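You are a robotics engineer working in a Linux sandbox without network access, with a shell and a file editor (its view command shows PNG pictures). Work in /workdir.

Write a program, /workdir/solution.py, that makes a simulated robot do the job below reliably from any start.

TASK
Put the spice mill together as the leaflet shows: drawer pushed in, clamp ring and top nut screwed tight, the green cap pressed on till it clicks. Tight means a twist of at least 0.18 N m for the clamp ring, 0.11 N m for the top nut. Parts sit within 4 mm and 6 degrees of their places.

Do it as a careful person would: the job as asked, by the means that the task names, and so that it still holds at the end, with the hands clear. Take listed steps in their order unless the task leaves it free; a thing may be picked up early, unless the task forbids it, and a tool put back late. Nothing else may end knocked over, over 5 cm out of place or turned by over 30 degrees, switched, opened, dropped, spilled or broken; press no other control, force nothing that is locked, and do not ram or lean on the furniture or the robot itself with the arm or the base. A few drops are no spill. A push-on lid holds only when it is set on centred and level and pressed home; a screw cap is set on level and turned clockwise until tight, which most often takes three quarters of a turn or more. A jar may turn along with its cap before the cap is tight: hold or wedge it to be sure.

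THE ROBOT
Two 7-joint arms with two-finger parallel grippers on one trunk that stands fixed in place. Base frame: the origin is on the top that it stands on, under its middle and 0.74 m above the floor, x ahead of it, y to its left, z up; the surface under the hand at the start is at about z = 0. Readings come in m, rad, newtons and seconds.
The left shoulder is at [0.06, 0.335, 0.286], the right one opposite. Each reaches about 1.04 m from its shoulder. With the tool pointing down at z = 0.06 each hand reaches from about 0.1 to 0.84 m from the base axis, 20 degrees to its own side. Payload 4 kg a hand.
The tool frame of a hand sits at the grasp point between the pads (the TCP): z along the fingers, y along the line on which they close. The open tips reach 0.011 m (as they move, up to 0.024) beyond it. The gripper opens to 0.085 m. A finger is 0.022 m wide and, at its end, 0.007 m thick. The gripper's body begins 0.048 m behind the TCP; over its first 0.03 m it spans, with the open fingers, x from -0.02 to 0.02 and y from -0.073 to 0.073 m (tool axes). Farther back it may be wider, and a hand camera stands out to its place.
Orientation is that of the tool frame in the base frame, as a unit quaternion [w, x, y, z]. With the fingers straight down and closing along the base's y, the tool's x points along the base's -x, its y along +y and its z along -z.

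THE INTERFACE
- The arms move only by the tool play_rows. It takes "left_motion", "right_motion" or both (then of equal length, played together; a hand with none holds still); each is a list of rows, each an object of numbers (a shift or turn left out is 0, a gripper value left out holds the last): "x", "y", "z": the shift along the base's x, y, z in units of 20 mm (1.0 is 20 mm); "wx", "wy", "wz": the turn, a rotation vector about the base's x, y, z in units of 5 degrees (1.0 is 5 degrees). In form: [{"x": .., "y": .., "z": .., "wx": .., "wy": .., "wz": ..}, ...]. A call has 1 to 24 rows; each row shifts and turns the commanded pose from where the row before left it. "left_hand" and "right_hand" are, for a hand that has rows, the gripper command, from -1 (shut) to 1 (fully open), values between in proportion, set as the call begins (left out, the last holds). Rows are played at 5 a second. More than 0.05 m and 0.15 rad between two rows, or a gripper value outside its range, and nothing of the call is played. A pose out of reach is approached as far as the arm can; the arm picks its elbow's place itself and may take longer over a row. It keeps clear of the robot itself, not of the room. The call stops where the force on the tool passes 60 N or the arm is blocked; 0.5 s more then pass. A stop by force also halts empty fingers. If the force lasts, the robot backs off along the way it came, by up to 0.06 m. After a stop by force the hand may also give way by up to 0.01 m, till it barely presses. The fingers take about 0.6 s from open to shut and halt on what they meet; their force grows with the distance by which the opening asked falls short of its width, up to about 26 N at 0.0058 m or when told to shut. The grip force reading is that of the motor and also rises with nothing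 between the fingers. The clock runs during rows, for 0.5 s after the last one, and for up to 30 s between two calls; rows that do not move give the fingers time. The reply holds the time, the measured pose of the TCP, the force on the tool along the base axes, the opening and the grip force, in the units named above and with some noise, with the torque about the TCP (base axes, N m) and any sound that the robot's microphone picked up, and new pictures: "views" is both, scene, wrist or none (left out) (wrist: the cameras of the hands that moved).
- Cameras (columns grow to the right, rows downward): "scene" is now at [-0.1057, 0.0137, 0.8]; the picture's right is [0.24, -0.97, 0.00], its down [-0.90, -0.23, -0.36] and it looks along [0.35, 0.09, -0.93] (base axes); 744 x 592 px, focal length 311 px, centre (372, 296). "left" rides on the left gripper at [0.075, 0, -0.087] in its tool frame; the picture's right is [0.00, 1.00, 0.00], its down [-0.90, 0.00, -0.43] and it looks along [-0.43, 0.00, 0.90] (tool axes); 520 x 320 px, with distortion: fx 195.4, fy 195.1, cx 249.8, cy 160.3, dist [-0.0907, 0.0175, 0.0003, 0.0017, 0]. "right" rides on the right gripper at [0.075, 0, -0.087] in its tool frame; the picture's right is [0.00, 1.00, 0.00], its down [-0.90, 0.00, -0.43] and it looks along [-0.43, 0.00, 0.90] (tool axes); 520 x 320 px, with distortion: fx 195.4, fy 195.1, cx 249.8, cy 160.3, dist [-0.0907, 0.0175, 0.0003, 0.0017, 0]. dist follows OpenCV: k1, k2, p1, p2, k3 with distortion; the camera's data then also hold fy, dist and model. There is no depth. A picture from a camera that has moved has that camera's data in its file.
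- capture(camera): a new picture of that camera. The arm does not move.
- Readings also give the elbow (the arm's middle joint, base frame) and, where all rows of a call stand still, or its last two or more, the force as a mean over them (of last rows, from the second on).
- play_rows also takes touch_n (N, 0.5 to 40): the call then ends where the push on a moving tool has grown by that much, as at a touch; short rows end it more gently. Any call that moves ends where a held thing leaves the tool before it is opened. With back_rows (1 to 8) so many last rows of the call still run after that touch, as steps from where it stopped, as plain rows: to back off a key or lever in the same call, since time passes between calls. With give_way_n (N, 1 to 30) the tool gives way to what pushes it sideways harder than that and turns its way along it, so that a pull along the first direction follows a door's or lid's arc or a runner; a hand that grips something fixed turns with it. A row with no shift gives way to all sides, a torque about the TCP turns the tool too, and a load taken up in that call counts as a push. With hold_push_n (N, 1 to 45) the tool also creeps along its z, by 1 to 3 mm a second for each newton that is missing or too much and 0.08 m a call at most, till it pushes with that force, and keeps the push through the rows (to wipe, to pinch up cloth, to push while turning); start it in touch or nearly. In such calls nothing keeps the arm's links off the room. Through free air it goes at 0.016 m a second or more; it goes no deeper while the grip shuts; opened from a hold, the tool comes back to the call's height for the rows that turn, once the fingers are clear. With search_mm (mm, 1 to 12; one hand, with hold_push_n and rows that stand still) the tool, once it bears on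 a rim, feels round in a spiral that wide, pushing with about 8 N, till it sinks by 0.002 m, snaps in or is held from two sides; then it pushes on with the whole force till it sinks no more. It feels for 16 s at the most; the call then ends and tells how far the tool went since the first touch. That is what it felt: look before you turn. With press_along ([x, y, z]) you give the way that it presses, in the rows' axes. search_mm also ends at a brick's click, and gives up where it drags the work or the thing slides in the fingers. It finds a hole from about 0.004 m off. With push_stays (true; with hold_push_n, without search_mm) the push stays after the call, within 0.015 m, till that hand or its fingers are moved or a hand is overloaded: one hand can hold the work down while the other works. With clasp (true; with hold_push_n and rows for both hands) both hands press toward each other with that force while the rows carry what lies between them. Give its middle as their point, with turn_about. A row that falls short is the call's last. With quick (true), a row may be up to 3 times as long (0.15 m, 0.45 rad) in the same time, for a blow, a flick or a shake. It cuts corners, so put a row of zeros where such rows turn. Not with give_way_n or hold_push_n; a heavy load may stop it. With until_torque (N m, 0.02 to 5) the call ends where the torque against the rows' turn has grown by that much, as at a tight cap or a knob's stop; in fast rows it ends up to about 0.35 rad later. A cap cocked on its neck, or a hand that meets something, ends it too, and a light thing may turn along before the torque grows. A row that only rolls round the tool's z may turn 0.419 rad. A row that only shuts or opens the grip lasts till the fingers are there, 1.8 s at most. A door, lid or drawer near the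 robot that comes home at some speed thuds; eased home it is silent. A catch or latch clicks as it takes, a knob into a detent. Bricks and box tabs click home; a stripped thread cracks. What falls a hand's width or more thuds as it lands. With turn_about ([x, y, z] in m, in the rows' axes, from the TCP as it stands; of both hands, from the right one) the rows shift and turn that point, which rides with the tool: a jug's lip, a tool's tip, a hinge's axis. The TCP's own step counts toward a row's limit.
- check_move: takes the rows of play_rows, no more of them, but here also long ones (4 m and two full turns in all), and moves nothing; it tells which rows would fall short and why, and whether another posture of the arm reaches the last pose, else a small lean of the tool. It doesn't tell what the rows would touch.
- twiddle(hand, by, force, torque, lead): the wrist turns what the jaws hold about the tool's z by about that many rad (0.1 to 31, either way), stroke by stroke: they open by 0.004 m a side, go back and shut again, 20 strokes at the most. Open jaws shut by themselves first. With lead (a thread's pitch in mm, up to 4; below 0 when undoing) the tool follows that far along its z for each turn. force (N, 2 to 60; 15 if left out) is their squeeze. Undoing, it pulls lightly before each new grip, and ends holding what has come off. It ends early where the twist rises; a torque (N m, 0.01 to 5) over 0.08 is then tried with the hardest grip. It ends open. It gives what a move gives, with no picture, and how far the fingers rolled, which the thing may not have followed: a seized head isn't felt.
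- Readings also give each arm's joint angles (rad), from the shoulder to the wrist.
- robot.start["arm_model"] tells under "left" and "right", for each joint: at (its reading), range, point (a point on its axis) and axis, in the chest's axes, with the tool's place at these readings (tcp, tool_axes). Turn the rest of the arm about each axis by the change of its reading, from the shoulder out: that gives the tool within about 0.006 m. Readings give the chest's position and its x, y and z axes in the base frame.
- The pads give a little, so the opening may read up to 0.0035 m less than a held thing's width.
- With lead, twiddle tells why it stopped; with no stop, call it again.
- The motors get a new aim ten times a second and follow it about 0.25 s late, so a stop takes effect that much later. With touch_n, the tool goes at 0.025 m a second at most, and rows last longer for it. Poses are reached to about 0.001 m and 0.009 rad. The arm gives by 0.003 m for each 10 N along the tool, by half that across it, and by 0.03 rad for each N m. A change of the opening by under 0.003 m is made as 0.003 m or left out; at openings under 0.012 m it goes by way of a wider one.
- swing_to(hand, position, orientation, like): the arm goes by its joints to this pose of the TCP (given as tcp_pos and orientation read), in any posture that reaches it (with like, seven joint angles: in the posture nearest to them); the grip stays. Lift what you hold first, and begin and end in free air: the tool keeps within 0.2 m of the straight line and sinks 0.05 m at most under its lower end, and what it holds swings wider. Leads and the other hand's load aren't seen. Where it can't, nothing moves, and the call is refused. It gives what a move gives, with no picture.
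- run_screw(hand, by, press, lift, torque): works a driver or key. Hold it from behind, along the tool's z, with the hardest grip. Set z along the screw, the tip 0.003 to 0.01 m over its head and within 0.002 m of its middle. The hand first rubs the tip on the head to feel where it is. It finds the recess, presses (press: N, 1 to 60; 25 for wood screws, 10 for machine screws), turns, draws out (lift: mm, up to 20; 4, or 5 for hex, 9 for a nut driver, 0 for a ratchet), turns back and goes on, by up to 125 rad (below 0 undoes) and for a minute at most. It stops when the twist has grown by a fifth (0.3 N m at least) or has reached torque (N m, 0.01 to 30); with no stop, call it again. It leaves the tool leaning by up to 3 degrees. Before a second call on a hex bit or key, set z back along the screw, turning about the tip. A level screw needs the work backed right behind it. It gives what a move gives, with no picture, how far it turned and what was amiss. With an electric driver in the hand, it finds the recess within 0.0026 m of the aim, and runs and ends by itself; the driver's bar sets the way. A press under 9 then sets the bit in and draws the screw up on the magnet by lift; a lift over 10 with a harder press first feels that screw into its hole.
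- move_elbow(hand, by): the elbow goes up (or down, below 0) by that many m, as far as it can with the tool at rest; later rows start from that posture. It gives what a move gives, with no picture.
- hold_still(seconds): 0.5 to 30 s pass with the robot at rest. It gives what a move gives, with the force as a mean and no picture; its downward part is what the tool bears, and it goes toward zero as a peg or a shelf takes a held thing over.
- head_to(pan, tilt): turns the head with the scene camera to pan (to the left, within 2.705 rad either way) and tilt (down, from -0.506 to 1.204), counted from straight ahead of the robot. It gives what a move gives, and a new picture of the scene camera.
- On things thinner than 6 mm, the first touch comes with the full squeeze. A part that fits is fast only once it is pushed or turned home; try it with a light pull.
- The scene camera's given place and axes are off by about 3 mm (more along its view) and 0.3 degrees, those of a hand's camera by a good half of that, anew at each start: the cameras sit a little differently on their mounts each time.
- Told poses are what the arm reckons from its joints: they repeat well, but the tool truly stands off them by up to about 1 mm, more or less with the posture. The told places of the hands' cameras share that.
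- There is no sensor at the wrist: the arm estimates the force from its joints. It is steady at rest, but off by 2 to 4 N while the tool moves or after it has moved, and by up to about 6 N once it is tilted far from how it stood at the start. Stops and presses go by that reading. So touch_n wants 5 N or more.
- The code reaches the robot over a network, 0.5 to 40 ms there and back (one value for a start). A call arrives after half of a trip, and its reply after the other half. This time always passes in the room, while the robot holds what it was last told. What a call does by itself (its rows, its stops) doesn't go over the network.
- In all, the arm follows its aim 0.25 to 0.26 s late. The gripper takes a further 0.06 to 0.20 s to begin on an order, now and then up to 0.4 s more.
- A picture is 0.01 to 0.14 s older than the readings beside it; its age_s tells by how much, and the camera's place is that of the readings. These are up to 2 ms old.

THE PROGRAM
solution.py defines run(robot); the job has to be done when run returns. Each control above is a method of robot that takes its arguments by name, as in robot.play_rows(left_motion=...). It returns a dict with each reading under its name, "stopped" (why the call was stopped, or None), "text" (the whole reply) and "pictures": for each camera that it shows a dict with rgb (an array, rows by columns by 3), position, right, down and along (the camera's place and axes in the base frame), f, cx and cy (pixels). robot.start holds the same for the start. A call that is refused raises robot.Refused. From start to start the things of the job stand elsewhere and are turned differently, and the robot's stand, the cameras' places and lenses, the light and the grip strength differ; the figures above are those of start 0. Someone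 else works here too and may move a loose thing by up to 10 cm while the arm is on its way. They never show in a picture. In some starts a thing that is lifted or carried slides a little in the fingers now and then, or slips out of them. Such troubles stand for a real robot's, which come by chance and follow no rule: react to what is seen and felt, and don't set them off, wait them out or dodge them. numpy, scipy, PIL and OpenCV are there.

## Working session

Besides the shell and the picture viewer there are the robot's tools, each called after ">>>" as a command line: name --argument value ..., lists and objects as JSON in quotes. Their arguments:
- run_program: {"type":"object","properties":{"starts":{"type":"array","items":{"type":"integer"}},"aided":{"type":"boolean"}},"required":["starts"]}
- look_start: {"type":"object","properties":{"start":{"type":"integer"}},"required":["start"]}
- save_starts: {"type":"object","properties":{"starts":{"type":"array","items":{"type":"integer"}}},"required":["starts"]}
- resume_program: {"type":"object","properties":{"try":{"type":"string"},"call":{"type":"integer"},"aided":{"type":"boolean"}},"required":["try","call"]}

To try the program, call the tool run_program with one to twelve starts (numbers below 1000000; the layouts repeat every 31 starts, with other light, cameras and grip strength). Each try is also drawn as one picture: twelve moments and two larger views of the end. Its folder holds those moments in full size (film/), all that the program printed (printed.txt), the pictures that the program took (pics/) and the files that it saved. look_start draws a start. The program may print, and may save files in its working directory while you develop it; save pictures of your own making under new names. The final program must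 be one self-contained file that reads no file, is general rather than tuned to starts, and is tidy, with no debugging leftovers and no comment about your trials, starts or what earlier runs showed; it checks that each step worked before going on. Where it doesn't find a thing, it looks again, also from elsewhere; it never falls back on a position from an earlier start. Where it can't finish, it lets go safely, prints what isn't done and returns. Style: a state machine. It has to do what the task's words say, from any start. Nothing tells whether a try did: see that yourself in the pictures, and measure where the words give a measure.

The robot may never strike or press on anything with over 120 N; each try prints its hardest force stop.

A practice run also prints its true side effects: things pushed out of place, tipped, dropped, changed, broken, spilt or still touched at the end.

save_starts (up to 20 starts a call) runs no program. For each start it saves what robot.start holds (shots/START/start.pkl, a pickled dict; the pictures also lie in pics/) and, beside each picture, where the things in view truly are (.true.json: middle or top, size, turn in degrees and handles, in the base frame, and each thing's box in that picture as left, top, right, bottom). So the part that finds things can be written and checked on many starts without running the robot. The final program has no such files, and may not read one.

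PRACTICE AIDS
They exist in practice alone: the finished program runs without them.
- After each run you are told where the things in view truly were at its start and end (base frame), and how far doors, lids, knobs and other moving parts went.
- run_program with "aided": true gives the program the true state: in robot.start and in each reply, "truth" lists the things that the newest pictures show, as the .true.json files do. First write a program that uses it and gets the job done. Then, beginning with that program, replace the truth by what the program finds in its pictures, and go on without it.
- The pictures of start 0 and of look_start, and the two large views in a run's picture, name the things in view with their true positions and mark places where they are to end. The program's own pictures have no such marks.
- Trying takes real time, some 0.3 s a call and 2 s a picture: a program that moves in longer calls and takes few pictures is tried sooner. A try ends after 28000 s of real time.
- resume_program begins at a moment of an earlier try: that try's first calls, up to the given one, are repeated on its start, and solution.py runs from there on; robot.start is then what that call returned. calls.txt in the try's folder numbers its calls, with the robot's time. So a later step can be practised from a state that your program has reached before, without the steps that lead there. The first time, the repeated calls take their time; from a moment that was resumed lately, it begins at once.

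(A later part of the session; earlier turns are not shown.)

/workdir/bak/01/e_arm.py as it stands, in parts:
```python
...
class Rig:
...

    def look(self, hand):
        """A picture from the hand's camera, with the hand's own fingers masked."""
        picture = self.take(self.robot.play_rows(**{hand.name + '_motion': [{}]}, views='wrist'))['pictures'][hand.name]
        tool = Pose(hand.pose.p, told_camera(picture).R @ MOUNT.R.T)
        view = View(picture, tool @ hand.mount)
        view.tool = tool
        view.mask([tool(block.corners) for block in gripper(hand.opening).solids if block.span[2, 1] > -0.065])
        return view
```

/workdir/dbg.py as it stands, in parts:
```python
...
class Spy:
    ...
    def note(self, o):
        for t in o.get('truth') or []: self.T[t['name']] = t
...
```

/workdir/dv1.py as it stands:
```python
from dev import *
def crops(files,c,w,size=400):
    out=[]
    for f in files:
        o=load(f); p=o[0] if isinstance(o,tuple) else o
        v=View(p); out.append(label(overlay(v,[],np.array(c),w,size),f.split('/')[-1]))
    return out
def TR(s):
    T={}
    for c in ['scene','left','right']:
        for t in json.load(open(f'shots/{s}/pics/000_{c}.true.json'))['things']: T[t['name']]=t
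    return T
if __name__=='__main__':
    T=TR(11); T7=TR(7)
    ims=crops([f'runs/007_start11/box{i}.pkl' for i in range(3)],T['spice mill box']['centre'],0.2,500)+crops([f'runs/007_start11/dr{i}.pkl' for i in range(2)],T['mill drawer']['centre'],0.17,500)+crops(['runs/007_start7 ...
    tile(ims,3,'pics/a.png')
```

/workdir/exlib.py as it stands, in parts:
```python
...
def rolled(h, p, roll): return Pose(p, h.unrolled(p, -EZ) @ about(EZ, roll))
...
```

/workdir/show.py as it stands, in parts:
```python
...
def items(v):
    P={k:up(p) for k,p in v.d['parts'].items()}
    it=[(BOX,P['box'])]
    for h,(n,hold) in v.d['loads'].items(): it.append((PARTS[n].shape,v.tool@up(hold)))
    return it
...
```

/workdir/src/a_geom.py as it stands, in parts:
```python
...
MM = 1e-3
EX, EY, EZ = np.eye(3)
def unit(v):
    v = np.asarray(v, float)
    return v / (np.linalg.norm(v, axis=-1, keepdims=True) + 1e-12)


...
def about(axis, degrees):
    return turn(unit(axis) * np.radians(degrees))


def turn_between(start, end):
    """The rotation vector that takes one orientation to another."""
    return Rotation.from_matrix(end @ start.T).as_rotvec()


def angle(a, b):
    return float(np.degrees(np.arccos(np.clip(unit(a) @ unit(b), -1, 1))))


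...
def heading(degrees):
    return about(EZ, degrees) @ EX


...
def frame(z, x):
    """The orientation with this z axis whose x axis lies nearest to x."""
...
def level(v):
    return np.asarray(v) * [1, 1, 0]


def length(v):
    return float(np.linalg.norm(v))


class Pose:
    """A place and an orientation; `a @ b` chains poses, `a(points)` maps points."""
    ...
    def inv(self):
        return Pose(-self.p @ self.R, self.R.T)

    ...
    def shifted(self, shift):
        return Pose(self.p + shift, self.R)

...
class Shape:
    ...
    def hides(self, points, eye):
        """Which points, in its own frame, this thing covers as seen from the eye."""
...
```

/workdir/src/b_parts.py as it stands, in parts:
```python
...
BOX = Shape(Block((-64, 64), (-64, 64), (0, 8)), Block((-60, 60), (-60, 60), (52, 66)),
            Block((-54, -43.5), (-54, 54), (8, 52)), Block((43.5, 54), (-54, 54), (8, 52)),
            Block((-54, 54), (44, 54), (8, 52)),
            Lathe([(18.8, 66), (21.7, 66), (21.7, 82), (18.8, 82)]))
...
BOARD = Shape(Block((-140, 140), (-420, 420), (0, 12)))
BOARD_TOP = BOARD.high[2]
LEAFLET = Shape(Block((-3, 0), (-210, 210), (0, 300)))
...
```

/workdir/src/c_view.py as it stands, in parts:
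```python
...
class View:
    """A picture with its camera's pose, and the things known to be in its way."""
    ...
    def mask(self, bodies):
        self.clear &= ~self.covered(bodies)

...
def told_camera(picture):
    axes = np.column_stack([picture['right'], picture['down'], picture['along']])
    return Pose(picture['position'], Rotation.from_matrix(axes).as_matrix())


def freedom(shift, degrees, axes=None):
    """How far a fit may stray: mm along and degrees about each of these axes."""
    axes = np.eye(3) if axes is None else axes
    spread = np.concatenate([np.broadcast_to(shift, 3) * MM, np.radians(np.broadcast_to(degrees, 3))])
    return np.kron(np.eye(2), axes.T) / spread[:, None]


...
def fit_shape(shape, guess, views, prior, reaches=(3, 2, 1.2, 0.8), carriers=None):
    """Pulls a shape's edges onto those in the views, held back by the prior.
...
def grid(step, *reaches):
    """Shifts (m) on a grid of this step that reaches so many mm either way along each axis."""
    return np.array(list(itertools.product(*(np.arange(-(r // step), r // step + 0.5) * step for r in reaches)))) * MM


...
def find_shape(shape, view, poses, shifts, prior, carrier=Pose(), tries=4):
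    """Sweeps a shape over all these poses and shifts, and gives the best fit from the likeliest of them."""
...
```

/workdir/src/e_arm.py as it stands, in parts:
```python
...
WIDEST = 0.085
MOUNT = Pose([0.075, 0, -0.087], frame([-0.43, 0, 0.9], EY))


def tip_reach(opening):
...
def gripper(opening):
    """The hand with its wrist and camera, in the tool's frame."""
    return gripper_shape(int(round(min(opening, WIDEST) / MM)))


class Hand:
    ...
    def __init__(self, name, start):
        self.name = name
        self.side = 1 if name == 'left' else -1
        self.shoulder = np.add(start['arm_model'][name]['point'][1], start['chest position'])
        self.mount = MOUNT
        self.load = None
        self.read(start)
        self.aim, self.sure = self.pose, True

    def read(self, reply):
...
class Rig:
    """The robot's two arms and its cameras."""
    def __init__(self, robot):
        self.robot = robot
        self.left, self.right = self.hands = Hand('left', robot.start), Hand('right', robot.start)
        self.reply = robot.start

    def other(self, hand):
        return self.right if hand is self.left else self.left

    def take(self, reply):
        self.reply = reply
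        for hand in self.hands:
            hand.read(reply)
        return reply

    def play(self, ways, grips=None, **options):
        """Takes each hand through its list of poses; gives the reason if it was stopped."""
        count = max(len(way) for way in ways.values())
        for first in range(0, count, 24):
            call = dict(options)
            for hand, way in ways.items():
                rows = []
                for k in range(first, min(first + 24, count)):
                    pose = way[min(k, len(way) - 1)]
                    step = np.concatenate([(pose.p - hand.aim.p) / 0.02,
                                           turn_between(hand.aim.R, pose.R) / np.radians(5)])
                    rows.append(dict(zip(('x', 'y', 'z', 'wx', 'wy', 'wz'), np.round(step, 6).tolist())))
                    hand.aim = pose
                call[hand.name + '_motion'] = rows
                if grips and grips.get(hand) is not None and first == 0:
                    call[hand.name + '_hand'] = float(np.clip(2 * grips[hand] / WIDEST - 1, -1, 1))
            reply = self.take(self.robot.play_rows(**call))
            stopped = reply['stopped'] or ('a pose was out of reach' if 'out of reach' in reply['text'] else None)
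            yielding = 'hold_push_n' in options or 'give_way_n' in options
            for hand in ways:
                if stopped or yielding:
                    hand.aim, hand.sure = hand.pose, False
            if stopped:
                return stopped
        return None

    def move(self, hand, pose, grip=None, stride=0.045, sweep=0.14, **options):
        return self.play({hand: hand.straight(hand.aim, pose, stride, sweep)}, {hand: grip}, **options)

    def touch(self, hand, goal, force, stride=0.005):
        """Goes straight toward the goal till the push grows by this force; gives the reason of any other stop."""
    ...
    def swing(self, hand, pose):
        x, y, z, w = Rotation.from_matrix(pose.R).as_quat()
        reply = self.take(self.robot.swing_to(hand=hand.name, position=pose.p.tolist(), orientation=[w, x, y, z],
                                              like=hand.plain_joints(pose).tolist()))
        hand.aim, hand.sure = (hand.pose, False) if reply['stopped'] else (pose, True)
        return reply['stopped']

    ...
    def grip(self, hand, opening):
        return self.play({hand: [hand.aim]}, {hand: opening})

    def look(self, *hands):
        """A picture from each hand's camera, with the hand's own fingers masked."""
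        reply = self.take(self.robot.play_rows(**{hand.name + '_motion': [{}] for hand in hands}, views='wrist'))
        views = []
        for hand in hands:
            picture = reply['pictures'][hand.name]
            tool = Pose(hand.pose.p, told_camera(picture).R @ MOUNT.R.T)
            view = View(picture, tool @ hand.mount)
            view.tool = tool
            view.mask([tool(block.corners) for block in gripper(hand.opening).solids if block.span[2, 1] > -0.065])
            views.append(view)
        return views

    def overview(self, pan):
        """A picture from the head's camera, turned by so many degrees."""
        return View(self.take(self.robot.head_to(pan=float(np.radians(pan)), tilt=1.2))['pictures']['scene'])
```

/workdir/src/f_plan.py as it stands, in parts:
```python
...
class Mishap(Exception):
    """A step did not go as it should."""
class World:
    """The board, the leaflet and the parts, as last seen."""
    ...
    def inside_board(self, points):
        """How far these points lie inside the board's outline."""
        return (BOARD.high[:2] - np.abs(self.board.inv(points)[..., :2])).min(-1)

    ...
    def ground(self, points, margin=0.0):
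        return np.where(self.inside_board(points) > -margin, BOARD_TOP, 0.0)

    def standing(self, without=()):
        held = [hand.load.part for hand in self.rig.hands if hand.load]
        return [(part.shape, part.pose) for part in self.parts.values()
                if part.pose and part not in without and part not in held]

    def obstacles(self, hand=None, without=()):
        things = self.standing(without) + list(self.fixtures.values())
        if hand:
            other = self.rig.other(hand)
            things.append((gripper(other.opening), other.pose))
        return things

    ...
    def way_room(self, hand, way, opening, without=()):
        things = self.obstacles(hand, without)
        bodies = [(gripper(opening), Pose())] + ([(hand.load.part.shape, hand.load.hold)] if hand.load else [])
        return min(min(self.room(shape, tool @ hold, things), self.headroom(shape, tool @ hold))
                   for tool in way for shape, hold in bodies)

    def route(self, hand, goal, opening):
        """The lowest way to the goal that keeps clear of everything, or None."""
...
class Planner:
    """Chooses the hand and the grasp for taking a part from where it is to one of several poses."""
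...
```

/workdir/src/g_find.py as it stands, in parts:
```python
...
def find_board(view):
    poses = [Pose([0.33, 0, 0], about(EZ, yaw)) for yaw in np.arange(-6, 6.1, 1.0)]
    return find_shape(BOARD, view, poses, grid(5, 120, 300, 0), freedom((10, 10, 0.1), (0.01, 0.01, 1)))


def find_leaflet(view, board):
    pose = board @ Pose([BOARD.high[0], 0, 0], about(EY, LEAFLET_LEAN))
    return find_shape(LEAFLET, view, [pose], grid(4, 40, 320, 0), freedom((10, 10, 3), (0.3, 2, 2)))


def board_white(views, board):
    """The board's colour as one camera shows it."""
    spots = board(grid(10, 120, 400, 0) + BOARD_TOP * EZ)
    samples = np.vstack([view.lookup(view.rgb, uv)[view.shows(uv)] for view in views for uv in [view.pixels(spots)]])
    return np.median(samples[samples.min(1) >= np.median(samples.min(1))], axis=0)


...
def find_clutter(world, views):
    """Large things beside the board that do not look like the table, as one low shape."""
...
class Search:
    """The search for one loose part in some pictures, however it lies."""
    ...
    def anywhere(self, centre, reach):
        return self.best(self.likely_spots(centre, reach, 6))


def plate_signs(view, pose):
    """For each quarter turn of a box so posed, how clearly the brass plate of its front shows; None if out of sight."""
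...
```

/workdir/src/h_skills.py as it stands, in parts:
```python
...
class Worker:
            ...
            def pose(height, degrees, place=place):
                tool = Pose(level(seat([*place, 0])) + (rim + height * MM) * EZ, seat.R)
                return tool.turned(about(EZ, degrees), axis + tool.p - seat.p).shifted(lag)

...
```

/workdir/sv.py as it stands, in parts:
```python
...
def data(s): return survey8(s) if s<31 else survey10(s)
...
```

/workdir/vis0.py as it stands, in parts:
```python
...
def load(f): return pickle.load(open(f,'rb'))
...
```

```bash
cd /workdir; for r in 023 025 027; do echo "== $r"; grep -v "^   peck" runs/${r}_start10/printed.txt | cut -c1-200 | grep -v "T box" | head -64; done
```

```text
== 023
tw t 203.5 p [311.9  10.4 113.2] err [0. 0. 0.] F [-0.2 -1.8 -0.2] M [ 0.3  -0.11  0.06] op 0.0684 | fingers rolled: 9.006 | strokes: 4
   T clamp ring (array([312.,  10.,  99.]), 82.0, 0, [0.091, 0.107])
tw t 249.1 p [311.8  10.9 111.2] err [0. 0. 0.] F [-1.2 -0.1  0.2] M [ 0.07 -0.29  0.16] op 0.0684 | fingers rolled: 9.006 | strokes: 4
   T clamp ring (array([312.,  10.,  96.]), -74.0, 0, [0.088, 0.104])
tw t 264.2 p [311.8  10.2 111. ] err [0. 0. 0.] F [-1.1 -0.4  0.8] M [ 0.25 -0.27  0.27] op 0.0676 | fingers rolled: 0.733 | strokes: 2 | stopped: the twist at the wrist rose to the torque asked for
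   T clamp ring (array([311.,  10.,  96.]), -134.0, 0, [0.088, 0.104])
{'stopped': 'the twist at the wrist rose to the torque asked for', 'time': 264.2, 'fingers rolled': 0.733, 'strokes': 2}
   T clamp ring (array([311.,  10.,  96.]), -134.0, 0, [0.088, 0.104])
MARK clamp_done call 95 t 267.8
spindle left seen [-1.32 -1.16 -0.01] 0.6 open 0.025 pitch 0
taken t 288.5 p [388.8 218.3 151.6] err [ 0.1 -0.5  0. ] F [-0.2  1.   0. ] M [-0.16 -0.09 -0.07] op 0.0108 | 
MARK spindle_over call 105 t 292.7
spindle_over box [-1.27  0.42 -0.08] 0.35 0.71 187
spindle_over hold [-0.33  0.   38.6 ] tight [0.15 0.06 0.  ] 0.4
    free [-0.37  0.08  1.21] [0.55 0.03 0.  ] 0.48
   T spindle (array([314.,   9., 198.]), -135.0, 0, [0.132, 0.263])
    err [-0.59  0.37]
spindle in [-0.45  0.23  0.1 ] F [-0.3 -0.4  2.9]
   T spindle (array([312.,  10., 132.]), -135.0, 0, [0.066, 0.197])
   T spindle (array([312.,  10., 132.]), -135.0, 0, [0.066, 0.197])
MARK spindle_done call 113 t 304.9
hopper right seen [-0.02  0.4  -0.06] 0.65 open 0.0168 pitch 0
taken t 325.2 p [ 417.5 -190.8  109.9] err [-0.8  0.5  0.5] F [-0.4  0.6 -2.2] M [ 0.06 -0.14  0.07] op 0.004 | 
MARK hopper_over call 122 t 329.5
hopper_over box [ 0.55  1.55 -0.04] -0.07 0.72 198
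hopper_over hold [  0.77 -45.59  39.28] tight [ 0.06 -0.03 -0.01] 0.28
    free [-1.43  1.46  1.13] [-1.83  0.71  0.02] 0.76
   T hopper (array([310.,   8., 254.]), 32.0, 2, [0.229, 0.279])
    err [-0.72 -3.65]
hopper in [-0.04  0.55 -2.29] F [-0.7 -0.2 -1. ]
   T hopper (array([311.,  11., 121.]), 30.0, 0, [0.098, 0.144])
   T hopper (array([311.,  11., 121.]), 30.0, 0, [0.098, 0.144])
MARK hopper_done call 132 t 352.4
lid right seen [ 0.69 -0.04 -0.02] 0.68 open 0.042 pitch 0
taken t 362.2 p [ 366.  -297.8   83.5] err [0.3 0.2 0.6] F [-0.7 -0.5 -3.3] M [ 0.12 -0.25  0.05] op 0.0281 | 
MARK lid_over call 140 t 365.4
lid_over box [ 0.35 -0.14 -0.02] -0.04 0.78 183
lid_over hold [ 0.13  0.02 24.1 ] tight [-1.02  0.06  0.04] 0.68
    free [-1.17  0.13  0.67] [-0.19  0.39 -0.  ] 0.74
   T lid (array([311.,  11., 240.]), -30.0, 0, [0.228, 0.253])
    err [-0.01 -0.93]
lid in [-0.76  0.56  0.55] F [-1.2 -0.1  3.6]
   T lid (array([312.,  10., 150.]), -30.0, 0, [0.138, 0.162])
   T lid (array([312.,  10., 150.]), -30.0, 0, [0.138, 0.162])
MARK lid_done call 150 t 383.2
thrust washer left seen [-0.57 -0.82 -0.02] 0.67 open 0.038 pitch 0
taken t 401.3 p [445.7 281.1  73.2] err [ 0.3 -0.1  0.8] F [ 1.  -0.4  1.1] M [-0.12  0.31 -0.17] op 0.0232 | 
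MARK thrust_over call 160 t 406.1
thrust washer_over box [-0.63 -1.24  0.02] 0.21 0.63 156
thrust washer_over hold [-0.  -0.  21.9] tight [-0.13 -0.03  0.  ] 0.45
    free [-2.18  0.24  2.2 ] [ 0.14  4.45 -0.  ] 0.67
   T thrust washer (array([313.,  12., 234.]), 120.0, 1, [0.229, 0.238])
    err [-0.2  -0.45]
thrust washer in [-0.13 -0.1   1.16] F [ 1.2 -0.9  3.3]
   T thrust washer (array([312.,  10., 166.]), 120.0, 1, [0.162, 0.17])
   T thrust washer (array([312.,  10., 166.]), 120.0, 0, [0.162, 0.17])
MARK thrust_done call 168 t 419.2
572.7263519763947
== 025
crank left seen [ 0.19  0.6  -0.  ] 0.62 open 0.037 pitch 0
taken t 427.3 p [ 286.5 -203.6   72.9] err [ 0.2 -0.6  0.2] F [ 0.1 -1.8  0.5] M [ 0.17 -0.05 -0.11] op 0.0223 | 
MARK crank_over call 176 t 429.9
crank_over box [-0.03 -0.36 -0.02] 0.04 0.64 154
  fit lid [311.32  10.98 138.44] [0. 0. 0.] 0.55 168
   T lid (array([312.,  10., 150.]), -30.0, 0, [0.138, 0.162])
crank in hand [-1.11 -0.03 -0.01] [-0.   -0.   -0.26] 0.56 161
   T crank (array([290.,  34., 250.]), 135.0, 0, [0.227, 0.273])
    err [-0.94  0.28]
crank in [ 0.25 -0.79 -1.35] F [ 0.4 -1.9  4.2]
   T crank (array([283.,  18., 194.]), 166.0, 0, [0.171, 0.217])
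   T spindle (array([313.,  10., 132.]), -77.0, 1, [0.066, 0.198])
   T crank (array([280.,  20., 192.]), 163.0, 3, [0.167, 0.218])
MARK crank_done call 187 t 451.5
lock collar left seen [ 0.06 -0.81 -0.01] 0.77 open 0.034 pitch 0
taken t 461.1 p [339.9 289.4  72.7] err [-0.2  0.1  0.1] F [ 0.1 -0.5  1.1] M [ 0.04  0.02 -0.25] op 0.0199 | 
MARK lock_over call 195 t 463.8
lock collar_over box [0.04 0.04 0.02] -0.03 0.63 154
  fit lid [310.73  11.31 138.44] [-0.  0.  0.] 0.57 166
   T lid (array([312.,  10., 150.]), -30.0, 0, [0.138, 0.162])
lock collar in hand [ 0.02 -0.    0.01] [-0.  0.  0.] 0.52 45
   T lock collar (array([311.,  11., 232.]), -135.0, 0, [0.228, 0.236])
    err [-0.32 -0.32]
lock collar in [-0.1   0.17 -1.13] F [ 1.1 -2.6  2.2]
   T lock collar (array([311.,  12., 187.]), -135.0, 1, [0.183, 0.191])
   T spindle (array([312.,  10., 132.]), -78.0, 1, [0.066, 0.197])
   T lock collar (array([310.,  11., 187.]), -135.0, 4, [0.182, 0.192])
MARK lock_done call 202 t 473.2
top nut right seen [ 0.68 -0.08 -0.01] 0.49 open 0.042 pitch 0
taken t 491.6 p [ 289.  -148.6   72.2] err [ 0.4 -0.5 -0.2] F [-0.7 -1.3 -0.9] M [ 0.22 -0.23  0.02] op 0.0276 | 
MARK top_over call 212 t 496.3
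top nut_over box [ 0.75  1.56 -0.03] -0.09 0.8 189
  fit lid [310.97  10.3  138.44] [ 0. -0. -0.] 0.61 160
   T lid (array([311.,  11., 150.]), -30.0, 0, [0.138, 0.162])
top nut in hand [-1.6   0.    0.03] [-0.  0.  0.] 0.61 84
   T top nut (array([311.,  11., 241.]), -38.0, 0, [0.233, 0.25])
    err [-0.37 -0.25]
top nut in [-0.07  0.27 -5.96] F [ 0.3 -0.4  1.2]
   T top nut (array([312.,  11., 205.]), -39.0, 0, [0.196, 0.214])
   T spindle (array([312.,  11., 132.]), -77.0, 0, [0.066, 0.197])
  crank [310.89  10.04 169.93] 162.1 0.1 0.63 144 pin [252.42  28.91 216.02]
   T crank (array([281.,  20., 193.]), 163.0, 3, [0.168, 0.218])
MARK nut_on call 217 t 502.2
stop [0.34 0.08 0.18] [-0.37 -0.87 -0.34] 102.2732680933343
blocker t 509.9 p [340.5  80.2 181.5] err [-0.4 -0.  -0.3] F [-0.2 -6.2  0.2] M [ 0.27  0.15 -0.39] op 0.0 | 
MARK blocked call 221 t 510.6
tw t 547.9 p [311.5  10.9 220.1] err [0. 0. 0.] F [-0.2 -1.1  1.3] M [ 0.15 -0.15  0.09] op 0.042 | fingers rolled: 9.006 | strokes: 4
   T top nut (array([311.,  10., 204.]), 166.0, 0, [0.195, 0.212])
tw t 595.6 p [310.6  10.9 219.8] err [0. 0. 0.] F [0.2 0.2 0.1] M [ 0.04 -0.06  0.07] op 0.042 | fingers rolled: 9.006 | strokes: 4
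   T top nut (array([311.,  11., 202.]), 13.0, 0, [0.194, 0.211])
tw t 643.8 p [309.9  10.8 219.1] err [0. 0. 0.] F [-0.8 -0.7  0.8] M [ 0.25 -0.01  0.18] op 0.042 | fingers rolled: 9.006 | strokes: 5
   T top nut (array([311.,  11., 201.]), -138.0, 0, [0.192, 0.209])
tw t 692.4 p [308.5  10.7 218.9] err [0. 0. 0.] F [-0.2 -0.4 -0.5] M [ 0.17 -0.09  0.07] op 0.042 | fingers rolled: 9.006 | strokes: 5
   T top nut (array([311.,  12., 200.]), 71.0, 0, [0.191, 0.208])
tw t 712.8 p [308.4  11.1 218.9] err [0. 0. 0.] F [-0.1 -0.6 -1.9] M [ 0.19 -0.07  0.06] op 0.0428 | fingers rolled: 2.025 | strokes: 3 | stopped: the twist at the wrist rose to the torque asked for
   T top nut (array([311.,  12., 199.]), -54.0, 1, [0.191, 0.208])
{'stopped': 'the twist at the wrist rose to the torque asked for', 'time': 712.8, 'fingers rolled': 2.025, 'strokes': 3}
   T crank (array([311.,  44., 193.]), 90.0, 1, [0.17, 0.217])
   T spindle (array([312.,  11., 132.]), -77.0, 0, [0.066, 0.197])
   T lock collar (array([311.,  12., 187.]), 151.0, 1, [0.183, 0.191])
blocker t 713.6 p [340.8  80.5 181.6] err [-0.1  0.3 -0.2] F [ 0.5 -5.   1.1] M [ 0.32  0.14 -0.31] op 0.0 | 
nut_done box [-0.07 -1.09  0.  ] -0.13 0.69 188
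  crank [311.1   10.09 169.95] 89.9 0.0 0.55 129 pin [311.19  71.61 215.93]
   T crank (array([311.,  44., 193.]), 90.0, 1, [0.17, 0.217])
== 027
knob left seen [-0.87  0.06  0.  ] 0.69 open 0.04 pitch 0
taken t 688.5 p [ 148.9 -107.8   67.6] err [-0.2  0.1  0.5] F [ 2.  -1.5  3. ] M [ 0.12  0.3  -0.01] op 0.026 | 
MARK knob_over call 262 t 692.7
knob_over box [ 0.76 -0.81  0.11] 0.31 0.71 73
  fit lid [310.73  10.67 138.42] [ 0. -0.  0.] 0.59 137
   T lid (array([311.,  12., 150.]), -30.0, 0, [0.138, 0.162])
  crank [309.32  12.71 170.04] 89.6 0.0 0.54 180 pin [309.79  74.72 215.53]
   T crank (array([311.,  44., 193.]), 91.0, 1, [0.169, 0.217])
knob in hand [-0.18  0.09  0.04] [ 0. -0.  0.] 0.72 59
   T knob (array([287.,  97., 259.]), -165.0, 0, [0.246, 0.272])
    err [ 1.25 -0.07]
knob in [ 0.75 -0.7  -1.66] F [-1.4 -0.1  3.1]
   T knob (array([311.,  75., 195.]), -164.0, 0, [0.182, 0.208])
   T spindle (array([312.,  11., 132.]), -77.0, 0, [0.066, 0.197])
   T knob (array([311.,  75., 194.]), -165.0, 2, [0.181, 0.208])
   T crank (array([311.,  45., 193.]), 91.0, 2, [0.169, 0.217])
MARK knob_done call 271 t 707.1
cap left seen [-1.17 -0.71  0.  ] 0.47 open 0.03 pitch 0
taken t 718.2 p [ 243.9 -313.5   73.3] err [0.1 0.2 0.3] F [-1.5 -0.9  2.7] M [-0.02 -0.17  0.01] op 0.0161 | 
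MARK cap_over call 279 t 721.9
cap_over box [ 0.01 -0.05  0.03] 0.13 0.72 68
  fit lid [311.28  10.49 138.41] [0. 0. 0.] 0.54 137
   T lid (array([312.,  12., 150.]), -30.0, 0, [0.138, 0.162])
  crank [309.58  11.68 170.06] 89.7 0.0 0.57 98 pin [309.9   73.68 215.57]
   T crank (array([311.,  45., 193.]), 91.0, 2, [0.169, 0.217])
cap in hand [-1.14  0.01  0.  ] [ 0. -0. -0.] 0.39 37
   T cap (array([285., 100., 253.]), -135.0, 0, [0.247, 0.26])
    err [-0.15 -0.08]
cap in [ 0.28 -0.65 -7.83] F [ 0.5 -2.7  1.7]
   T cap (array([310.,  74., 222.]), -135.0, 0, [0.215, 0.228])
   T spindle (array([312.,  11., 132.]), -77.0, 0, [0.066, 0.197])
MARK cap_on call 284 t 728.1
press 8 t 730.0 p [311.4  72.9 239.7] err [ 0.7  0.1 -0. ] F [ 0.1 -1.7  2.6] M [0.38 0.21 0.12] op 0.0161 | stopped in row 6 (left hand): the force on the tool changed by as much as was asked; the co
   T cap (array([310.,  74., 221.]), -135.0, 0, [0.214, 0.227])
   T knob (array([310.,  74., 195.]), -164.0, 1, [0.182, 0.208])
   T crank (array([311.,  44., 193.]), 91.0, 1, [0.17, 0.217])
   T spindle (array([312.,  11., 132.]), -77.0, 0, [0.066, 0.197])
   T lid (array([312.,  12., 150.]), -29.0, 0, [0.138, 0.162])
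press 12 t 733.9 p [310.9  73.3 233.5] err [ 0.2  0.5 -0. ] F [ 1.3 -2.2  2.9] M [ 0.24  0.37 -0.04] op 0.0161 | heard: snap | stopped in row 13 (left hand): the force on the tool changed by as much a
   T cap (array([311.,  73., 215.]), -135.0, 0, [0.209, 0.222])
   T knob (array([311.,  73., 195.]), -164.0, 0, [0.182, 0.209])
   T crank (array([311.,  43., 194.]), 91.0, 0, [0.17, 0.217])
   T spindle (array([312.,  11., 132.]), -77.0, 0, [0.066, 0.197])
   T lid (array([312.,  11., 150.]), -29.0, 0, [0.138, 0.162])
press 18 t 738.0 p [311.8  73.6 231.8] err [ 1.1  0.8 -0. ] F [0.8 0.  4. ] M [ 0.25  0.29 -0.11] op 0.0161 | stopped in row 13 (left hand): the force on the tool changed by as much as was asked; the 
   T cap (array([311.,  74., 215.]), -135.0, 1, [0.208, 0.222])
   T knob (array([311.,  74., 195.]), -165.0, 1, [0.182, 0.208])
   T crank (array([311.,  43., 193.]), 91.0, 1, [0.17, 0.217])
   T spindle (array([312.,  11., 132.]), -77.0, 0, [0.066, 0.197])
   T lid (array([312.,  12., 150.]), -29.0, 0, [0.138, 0.162])
   T cap (array([311.,  75., 214.]), -135.0, 1, [0.207, 0.221])
   T knob (array([311.,  75., 195.]), -165.0, 1, [0.181, 0.208])
   T crank (array([311.,  45., 193.]), 91.0, 1, [0.169, 0.217])
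   T spindle (array([312.,  11., 132.]), -77.0, 0, [0.066, 0.197])
   T lid (array([311.,  12., 150.]), -29.0, 0, [0.138, 0.162])
   T hopper (array([312.,  11., 121.]), 32.0, 0, [0.098, 0.144])
MARK cap_done call 293 t 741.8
178.87084364891052
```

```bash
cd /workdir; cat > t4.py <<'E'
from sv import *
for s in map(int,sys.argv[1:]):
    vs,sc,T=data(s); t0=time.time(); b=find_board(sc); l=find_leaflet(sc,b.pose); r=fit_shape(BOARD,b.pose,vs,freedom((10,10,.1),(.01,.01,1)),(8,5,3,2,1.2))
    print(s,'board',round(b.support,2),b.pose.p,round(b.pose.yaw,1),'ref',round(r.support,2),(r.pose.p-b.pose.p)*1e3,'leaflet',round(l.support,2),l.samples,b.pose.inv(l.pose.p),round(time.time()-t0,1))
E
./both t4.py "0 1 2 5 7 13 31" "33 35 36 40 43 44 45"; cat tab.py; python3 - <<'E'
import pickle
d=pickle.load(open('/workdir/shots/0/start.pkl','rb')); print([k for k in d])
E
```

```text
0 board 0.51 [ 0.33  0.08 -0.  ] -0.3 ref 0.5 [ 3.22 -6.9  -0.03] leaflet 0.76 279 [ 0.14  0.19 -0.  ] 1.3
1 board 0.57 [ 0.34 -0.13 -0.  ] 0.1 ref 0.56 [ 3.09 -1.44 -0.07] leaflet 0.79 241 [0.15 0.19 0.  ] 1.3
2 board 0.61 [ 0.29  0.13 -0.  ] 0.1 ref 0.65 [ 1.38 -3.52  0.  ] leaflet 0.79 279 [0.15 0.19 0.  ] 1.2
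5 board 0.53 [ 0.34  0.17 -0.  ] -0.1 ref 0.52 [ 5.09  1.58 -0.01] leaflet 0.67 279 [ 0.15  0.19 -0.  ] 1.2
7 board 0.65 [ 0.34  0.17 -0.  ] 0.1 ref 0.57 [-0.99  2.06  0.02] leaflet 0.79 279 [0.15 0.19 0.  ] 1.1
13 board 0.65 [0.34 0.17 0.  ] 0.1 ref 0.39 [-0.48  0.76 -0.04] leaflet 0.73 279 [0.15 0.19 0.  ] 1.5
31 board 0.7 [ 0.34  0.07 -0.  ] -0.0 ref 0.41 [-0.8   3.24 -0.06] leaflet 0.78 279 [0.15 0.19 0.  ] 1.4
33 board 0.62 [ 0.29  0.12 -0.  ] 0.1 ref 0.52 [ 2.28 -2.18 -0.03] leaflet 0.84 279 [0.15 0.19 0.  ] 1.3
35 board 0.61 [ 0.34  0.07 -0.  ] -0.0 ref 0.3 [ 1.93 -3.6  -0.05] leaflet 0.74 279 [0.15 0.19 0.  ] 1.5
36 board 0.74 [ 0.34  0.17 -0.  ] -0.1 ref 0.57 [-0.15  2.25 -0.11] leaflet 0.8 279 [0.15 0.19 0.  ] 1.1
40 board 0.75 [ 0.34  0.12 -0.  ] 0.2 ref 0.53 [ 0.29 -0.22 -0.07] leaflet 0.81 279 [0.15 0.19 0.  ] 1.1
43 board 0.58 [ 0.29  0.02 -0.  ] 0.0 ref 0.54 [-3.69  2.69 -0.06] leaflet 0.94 279 [0.15 0.19 0.  ] 1.5
44 board 0.59 [ 0.34  0.17 -0.  ] -0.1 ref 0.38 [ 4.05 -3.07 -0.04] leaflet 0.71 279 [0.15 0.19 0.  ] 1.4
45 board 0.69 [0.34 0.02 0.  ] 0.3 ref 0.51 [-4.31 -2.62  0.08] leaflet 0.76 279 [ 0.16  0.19 -0.  ] 1.3
import json,glob,sys,collections
D=collections.defaultdict(dict)
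for s in sorted(int(x.split('/')[1]) for x in glob.glob('shots/*')):
    for c in ['scene','left','right']:
        for t in json.load(open(f'shots/{s}/pics/000_{c}.true.json'))['things']:
            D[t['name']][s]=t
for n,d in D.items():
    print('==',n)
    for s,t in d.items():
        print(s,{k:v for k,v in t.items() if k not in('name','box')})
['stopped', 'text', 'time', 'left_tcp_pos', 'left_orientation', 'left_contact_force', 'left_moment', 'left_opening', 'left_finger_force', 'left_joint angles', 'left_elbow', 'right_tcp_pos', 'right_orientation', 'right_contact_force', 'right_moment', 'right_opening', 'right_finger_force', 'right_joint angles', 'right_elbow', 'chest position', 'chest axes', 'head pan, tilt', 'pictures', 'arm_model']
```

```bash
cd /workdir; git --version >/dev/null 2>&1; mv src/h_skills.py bak/h_skills_old.py
cat > src/h_move.py <<'E'


# ----------------------------------------------------------------------------
# Moving the hands
# ----------------------------------------------------------------------------


def expect_no_stop(stopped):
    if stopped:
        raise Mishap(stopped)


class Mover:
    """Takes the hands from place to place."""

    def __init__(self, robot):
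        self.rig = Rig(robot)
        self.world = World(self.rig)
        self.planner = Planner(self.world)

    def park(self, hand):
        rest = Pose(level(hand.shoulder) + 0.36 * heading(70 * hand.side) + 0.33 * EZ, frame(-EZ, -hand.side * EY))
        if length(hand.aim.p - rest.p) > 0.02:
            self.travel(hand, rest, alone=False)

    def travel(self, hand, goal, opening=None, alone=True):
        """Takes a hand to the goal by a free way, with the other one parked unless it is needed where it is."""
        if alone:
            self.park(self.rig.other(hand))
        way = self.world.route(hand, goal, max(hand.opening, opening or 0))
        if way is None:
            raise Mishap('there is no free way for the %s hand' % hand.name)
        stopped = self.rig.play({hand: way}, {hand: opening})
        roomy = self.world.way_room(hand, [hand.pose, goal], hand.opening) >= 0.02
        if not (roomy and stopped == OUT_OF_REACH and length(goal.p - hand.pose.p) < 0.06):
            expect_no_stop(stopped)
        if roomy and (abs(hand.joints[2]) > 0.5 or not hand.sure):
            expect_no_stop(self.rig.swing(hand, goal))
        if length(hand.pose.p - goal.p) > 4 * MM:
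            expect_no_stop(self.rig.grip(hand, opening))
        if length(hand.pose.p - goal.p) > 4 * MM or length(turn_between(hand.pose.R, goal.R)) > 0.04:
            hand.aim, hand.sure = hand.pose, False
            raise Mishap('the %s hand fell short of its goal' % hand.name)

    def slide(self, hand, goal, opening=None, stride=0.015):
        expect_no_stop(self.rig.move(hand, goal, opening, stride))

    def advance(self, hand, goal, force=10, stride=0.005):
        """Goes straight to the goal or till something is touched; gives how far short it ended."""
        way = unit(goal.p - hand.aim.p)
        expect_no_stop(self.rig.touch(hand, goal, force, stride))
        return float((goal.p - hand.pose.p) @ way)

    def back_off(self, hand, opening, distance=Planner.APPROACH):
        """Opens the fingers and draws them back along themselves."""
        expect_no_stop(self.rig.grip(hand, opening))
        self.slide(hand, hand.aim.shifted(-distance * hand.aim.z))
E
cat > src/i_scout.py <<'E'


# ----------------------------------------------------------------------------
# Looking for things
# ----------------------------------------------------------------------------

SEARCH_ORDER = ('box', 'hopper', 'lid', 'drawer', 'crank', 'thrust washer', 'cap', 'clamp ring', 'top nut', 'spindle',
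                'burr ring', 'lock collar', 'knob')
LEANS = [-EZ] + [about(heading(a), 25) @ -EZ for a in range(0, 360, 45)]
SCANS = ((0.32, 0.0), (0.34, 0.05), (0.32, -0.04))


class Scout(Mover):
    """Keeps the world up to date with the cameras."""

    def __init__(self, robot):
        super().__init__(robot)
        self.scans = itertools.cycle(SCANS)

    def look(self, hand, subject=None):
        return self.screened(self.rig.look(hand), subject)

    def screened(self, view, subject):
        """Tells a picture which things may stand in front of its subject."""
        view.screens = self.world.standing(without=[subject]) + [
            (hand.load.part.shape, hand.pose @ hand.load.hold)
            for hand in self.rig.hands if hand.load and hand.load.part is not subject]
        return view

    def look_at(self, subject, point=None, radius=None, wanted=EZ, unlike=None):
        """A picture of a ball round a point (by default the subject), from near the wanted side."""
        point = subject.middle if point is None else point
        hands = [hand for hand in self.rig.hands if hand.load] or self.rig.hands
        hand, tool = self.viewpoint(hands, subject, point, radius or subject.shape.radius, wanted, unlike)
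        self.travel(hand, tool)
        return self.look(hand, subject)

    def viewpoint(self, hands, subject, point, radius, wanted, unlike):
        """The hand and its pose for a close look that is out of its own shadow and, if given, `unlike` another."""
        world = self.world
        distance = max(0.175, 0.1 + 1.6 * radius)
        options = []
        for hand, z in itertools.product(hands, LEANS):
            unrolled = hand.unrolled(point - 0.1 * z, z)
            for roll, aside in itertools.product(range(-90, 91, 30), (0, -0.45, 0.45)):
                R = unrolled @ about(EZ, roll)
                sight = R @ [radius - 0.12 * distance, -aside * distance, -distance]
                tool = Pose(point + sight - R @ MOUNT.p, R)
                strain = hand.strain(tool)
                if strain < 0.85 and (unlike is None or angle(sight, unlike.camera.p - point) > 23):
                    cost = (strain + length(level(point - hand.shoulder)) + angle(sight, wanted) / 40 + angle(z, -EZ) / 80
                            + abs(aside) / 2 + length(turn_between(hand.aim.R, R)) / 8)
                    options.append((cost, len(options), hand, tool))
        things = world.obstacles(without=[subject] + world.fitted() * subject.fitted)
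        outline = point + radius * np.array([0.8 * heading(a) for a in range(0, 360, 30)] + [0 * EZ])
        best = (np.inf, None, None)
        for cost, _, hand, tool in sorted(options):
            if cost < best[0] and world.way_room(hand, [tool], WIDEST, alone=True) >= 0.02:
                eye = tool(MOUNT.p)
                behind = eye + (outline - eye) * (eye[2] - world.ground(point)) / (eye[2] - point[2])
                cost += 3 * np.any([shape.hides(pose.inv(behind), pose.inv(eye)) for shape, pose in things], axis=0).mean()
                best = min(best, (cost, hand, tool), key=lambda option: option[0])
        if best[1] is None:
            raise Mishap('no camera gets a view of the ' + subject.name)
        return best[1:]

    # ---- the whole table ----

    def find_room(self):
        """Finds the board and the leaflet behind it with the head's camera."""
        for pan in (0, 25, -25):
            view = self.rig.overview(pan)
            board = find_board(view)
            leaflet = find_leaflet(view, board.pose)
            if min(board.support, leaflet.support) > 0.3:
                self.world.board = board.pose
                self.world.fixtures['leaflet'] = (LEAFLET, leaflet.pose)
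                return
        raise Mishap('the board and the leaflet are not to be seen')

    def scan(self):
        """Pictures of the board and its surroundings from above, each time from other places."""
        world, views = self.world, []
        ahead, offset = next(self.scans)
        for hand in self.rig.hands:
            own = []
            for out in np.linspace(0.465, 0.025, 5) + offset:
                tool = Pose([ahead, world.board.p[1] + hand.side * out, 0.2], frame(-EZ, -hand.side * EY))
                while world.way_room(hand, [tool], WIDEST, alone=True) < 0.02:
                    tool = tool.shifted(0.03 * EZ)
                self.travel(hand, tool, WIDEST)
                own.append(self.rig.look(hand))
            hand.white = board_white(own, world.board)
            for view in own:
                view.white = hand.white
            views += own
        return views

    def survey(self):
        """Finds all loose parts anew; scans a second time if one is missing."""
        world, views = self.world, []
        if world.box.fitted:
            self.find_mill()
        for _ in range(2):
            views += self.scan()
            if 'clutter' not in world.fixtures:
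                prior = freedom((10, 10, 0.1), (0.01, 0.01, 1))
                world.board = fit_shape(BOARD, world.board, views, prior, (8, 5, 3, 2, 1.2)).pose
            loose = {world.parts[name]: world.parts[name].pose for name in SEARCH_ORDER if not world.parts[name].fitted}
            for part in loose:
                part.pose = None
            for part, before in loose.items():
                fit = Search(world, part, views).anywhere(world.board.p, (0.27, 0.53))
                if fit.support >= FAINT:
                    world.note(part, fit.pose, before)
                if 'clutter' not in world.fixtures:
                    world.fixtures['clutter'] = (find_clutter(world, views), Pose())
            if all(part.pose for part in loose):
                return

    # ---- single things ----

    def inspect(self, part):
        """Finds from close by how a loose part lies; where it is gone, looks round for it."""
        world = self.world
        if part.pose is None:
            raise Mishap('the %s is not to be seen' % part.name)
        for _ in range(3):
            views = [self.look_at(part)]
            fit = Search(world, part, views).best([part.middle])
            by_edge = abs(world.inside_board(part.middle)) < part.shape.radius
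            if fit.support >= FAINT and (fit.support < PLAIN or by_edge or max(fit.pose.tilt, part.pose.tilt) > 1):
                world.note(part, fit.pose, part.pose)
                slant = level(part.pose.z) * np.sign(part.pose.z @ (level(world.rig.middle) - part.middle))
                views.append(self.look_at(part, wanted=EZ + 0.8 * slant, unlike=views[0]))
                fit = Search(world, part, views).best([part.middle])
            if fit.support < CLEAR:
                around = Search(world, part, [self.look_at(part, radius=0.13)]).anywhere(part.middle, (0.14, 0.14))
                moved = length(around.pose(part.shape.middle) - part.middle) > 0.01 if around.pose else False
                if moved and around.support > max(FAINT, fit.support):
                    world.note(part, around.pose, part.pose)
                    continue
            if fit.support < FAINT:
                break
            world.note(part, fit.pose, part.pose)
            return
        part.pose = None
        raise Mishap('the %s is not where it was seen' % part.name)

    def find_front(self):
        """Turns the box's frame so that its front is the side with the brass plate."""
        box = self.world.box
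        sides = [box.pose @ Pose(R=about(EZ, 90 * quarter)) for quarter in range(4)]
        signs = [[] for _ in sides]
        for side, seen in sorted(zip(sides, signs), key=lambda pair: -pair[0].R[0, 1]):
            if not seen and max(itertools.chain([0], *signs)) < 0.12:
                view = self.look_at(box, side([0, -0.06, 0.05]), 0.05, wanted=EZ - side.R[:, 1])
                pose = fit_shape(BOX, box.pose, [view], freedom(2, 0.5)).pose
                for found, sign in zip(signs, plate_signs(view, pose)):
                    found += [] if sign is None else [sign]
        box.pose = sides[np.argmax([max(found, default=0.06) for found in signs])]

    def calibrate(self, hand):
        """Finds where the hand's camera truly sits, from views of the box with the wrist rolled."""
        box = self.world.box
        above = box.pose([0, 0, 0.15])
        rows, found = [], []
        for roll in (-110, 0, 110):
            self.travel(hand, Pose(above, hand.unrolled(above, -EZ) @ about(EZ, roll)), WIDEST)
            view = self.look(hand, box)
            fit = fit_shape(BOX, box.pose, [view], freedom(10, (0.2, 0.2, 5)), (6, 4, 3, 2, 1.2, 0.8))
            if fit.support < MILL_SEEN:
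                raise Mishap('the box is not where it was put')
            rows.append(np.hstack([np.eye(3)[:, :2], -view.tool.R]))
            found.append(fit.pose.p - BOARD_TOP * EZ)
        rows, found = np.vstack(rows), np.concatenate(found)
        solution = np.linalg.lstsq(rows, found, rcond=None)[0]
        if np.abs(rows @ solution - found).max() > 1.2 * MM:
            raise Mishap('the views of the box do not agree')
        hand.mount = hand.mount.shifted(solution[2:])
        box.pose = Pose([*solution[:2], BOARD_TOP], about(EZ, fit.pose.yaw))

    def see_mill(self, view):
        """Finds the box with all that is on it in a picture, near its last place or else farther off."""
        world, box = self.world, self.world.box
        before = box.pose

        def near(step, reach, degrees):
            poses = [box.pose @ Pose(R=about(EZ, a)) for a in np.arange(-degrees, degrees + 1, step)]
            fit = find_shape(BOX, self.screened(view, box), poses, grid(step, reach, reach, 0),
                             freedom((5, 5, 0.3), (0.1, 0.1, 3)))
            world.move_mill(fit.pose)
            return fit.support >= MILL_SEEN and fit.samples >= 40

        if near(2, 16, 6):
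            return True
        world.move_mill(before)
        near(4, 112, 44)
        if near(2, 8, 4):
            return True
        world.move_mill(before)
        return False

    def find_mill(self):
        box, view = self.world.box, None
        for radius in (0.1, 0.16, 0.16):
            view = self.look_at(box, box.pose(0.1 * EZ), radius, unlike=view)
            if self.see_mill(view):
                return view
        raise Mishap('the mill is not to be seen')

    def see_fitted(self, view, part, poses, shifts, prior):
        """Finds a part on the mill, among these poses and shifts."""
        fit = find_shape(part.shape, self.screened(view, part), poses, shifts, prior)
        seen = fit.support >= PART_SEEN and fit.samples >= 15
        if seen:
            part.pose = fit.pose
        return seen

    def see_seated(self, view, part):
        """Whether a picture shows a part on its seat."""
        if part.name == 'crank':
            poses = [Pose(self.world.seat(part).p, about(EZ, a)) for a in range(0, 360, 2)]
            return self.see_fitted(view, part, poses, grid(1.5, 3, 3, 0), freedom((2, 2, 0.3), (0.7, 0.7, 3)))
        if part.name == 'drawer':
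            seat = self.world.seat(part)
            shifts = (grid(1, 0, 20, 0) - 0.018 * EY) @ seat.R.T
            return self.see_fitted(view, part, [seat], shifts, freedom((1.5, 3, 1), (0.5, 0.5, 1.5), seat.R))
        return self.see_fitted(view, part, [part.pose], grid(1.5, 1.5, 1.5, 0), freedom((2, 2, 0.3), 0.2))
E
python3 - <<'E'
s=open('/workdir/src/e_arm.py').read()
s=s.replace("""MOUNT = Pose([0.075, 0, -0.087], frame([-0.43, 0, 0.9], EY))
""","""MOUNT = Pose([0.075, 0, -0.087], frame([-0.43, 0, 0.9], EY))
OUT_OF_REACH = 'a pose was out of reach'
""")
s=s.replace("('a pose was out of reach' if","(OUT_OF_REACH if")
s=s.replace("""        self.mount = MOUNT
""","""        self.mount = MOUNT
        self.white = None
""")
s=s.replace("""        self.reply = robot.start
""","""        self.reply = robot.start
        self.middle = (self.left.shoulder + self.right.shoulder) / 2
        self.sounds = []
""")
s=s.replace("""        self.reply = reply
        for hand""","""        self.reply = reply
        self.sounds.append(str(reply.get('heard', '')))
        for hand""")
a=s.index("    def look(self, *hands):"); b=s.index("    def overview(")
s=s[:a]+'''    def look(self, hand):
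        """A picture from a hand's camera, with the hand's own fingers masked."""
        picture = self.take(self.robot.play_rows(**{hand.name + '_motion': [{}]}, views='wrist'))['pictures'][hand.name]
        tool = Pose(hand.pose.p, told_camera(picture).R @ MOUNT.R.T)
        view = View(picture, tool @ hand.mount)
        view.tool, view.white = tool, hand.white
        view.mask([tool(block.corners) for block in gripper(hand.opening).solids if block.span[2, 1] > -0.065])
        return view

'''+s[b:]
open('/workdir/src/e_arm.py','w').write(s)
E
sed -n 1,12p runs/027_start10/calls.txt | cut -c1-200; grep -n "heard" -r runs/0*/joints.txt | cut -c1-60,180-330 | head -20
```

```text
1 7.3 s play_rows
2 8.5 s play_rows
3 10.3 s play_rows
4 11.0 s play_rows
5 11.9 s play_rows
6 14.5 s play_rows
7 15.9 s play_rows
8 17.1 s play_rows
9 22.2 s play_rows
10 23.8 s play_rows
11 24.9 s play_rows
12 26.3 s play_rows
runs/026_start10/joints.txt:99:320 793.2 881 play_rows left stopped in row 9 (left hand): the force on the tool changed by as much as was asked; the commanded pose no
runs/027_start10/joints.txt:38:287 733.9 149 play_rows left  | stopped in row 13 (left hand): the force on the tool changed by as much as was asked; the commanded pose n
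```

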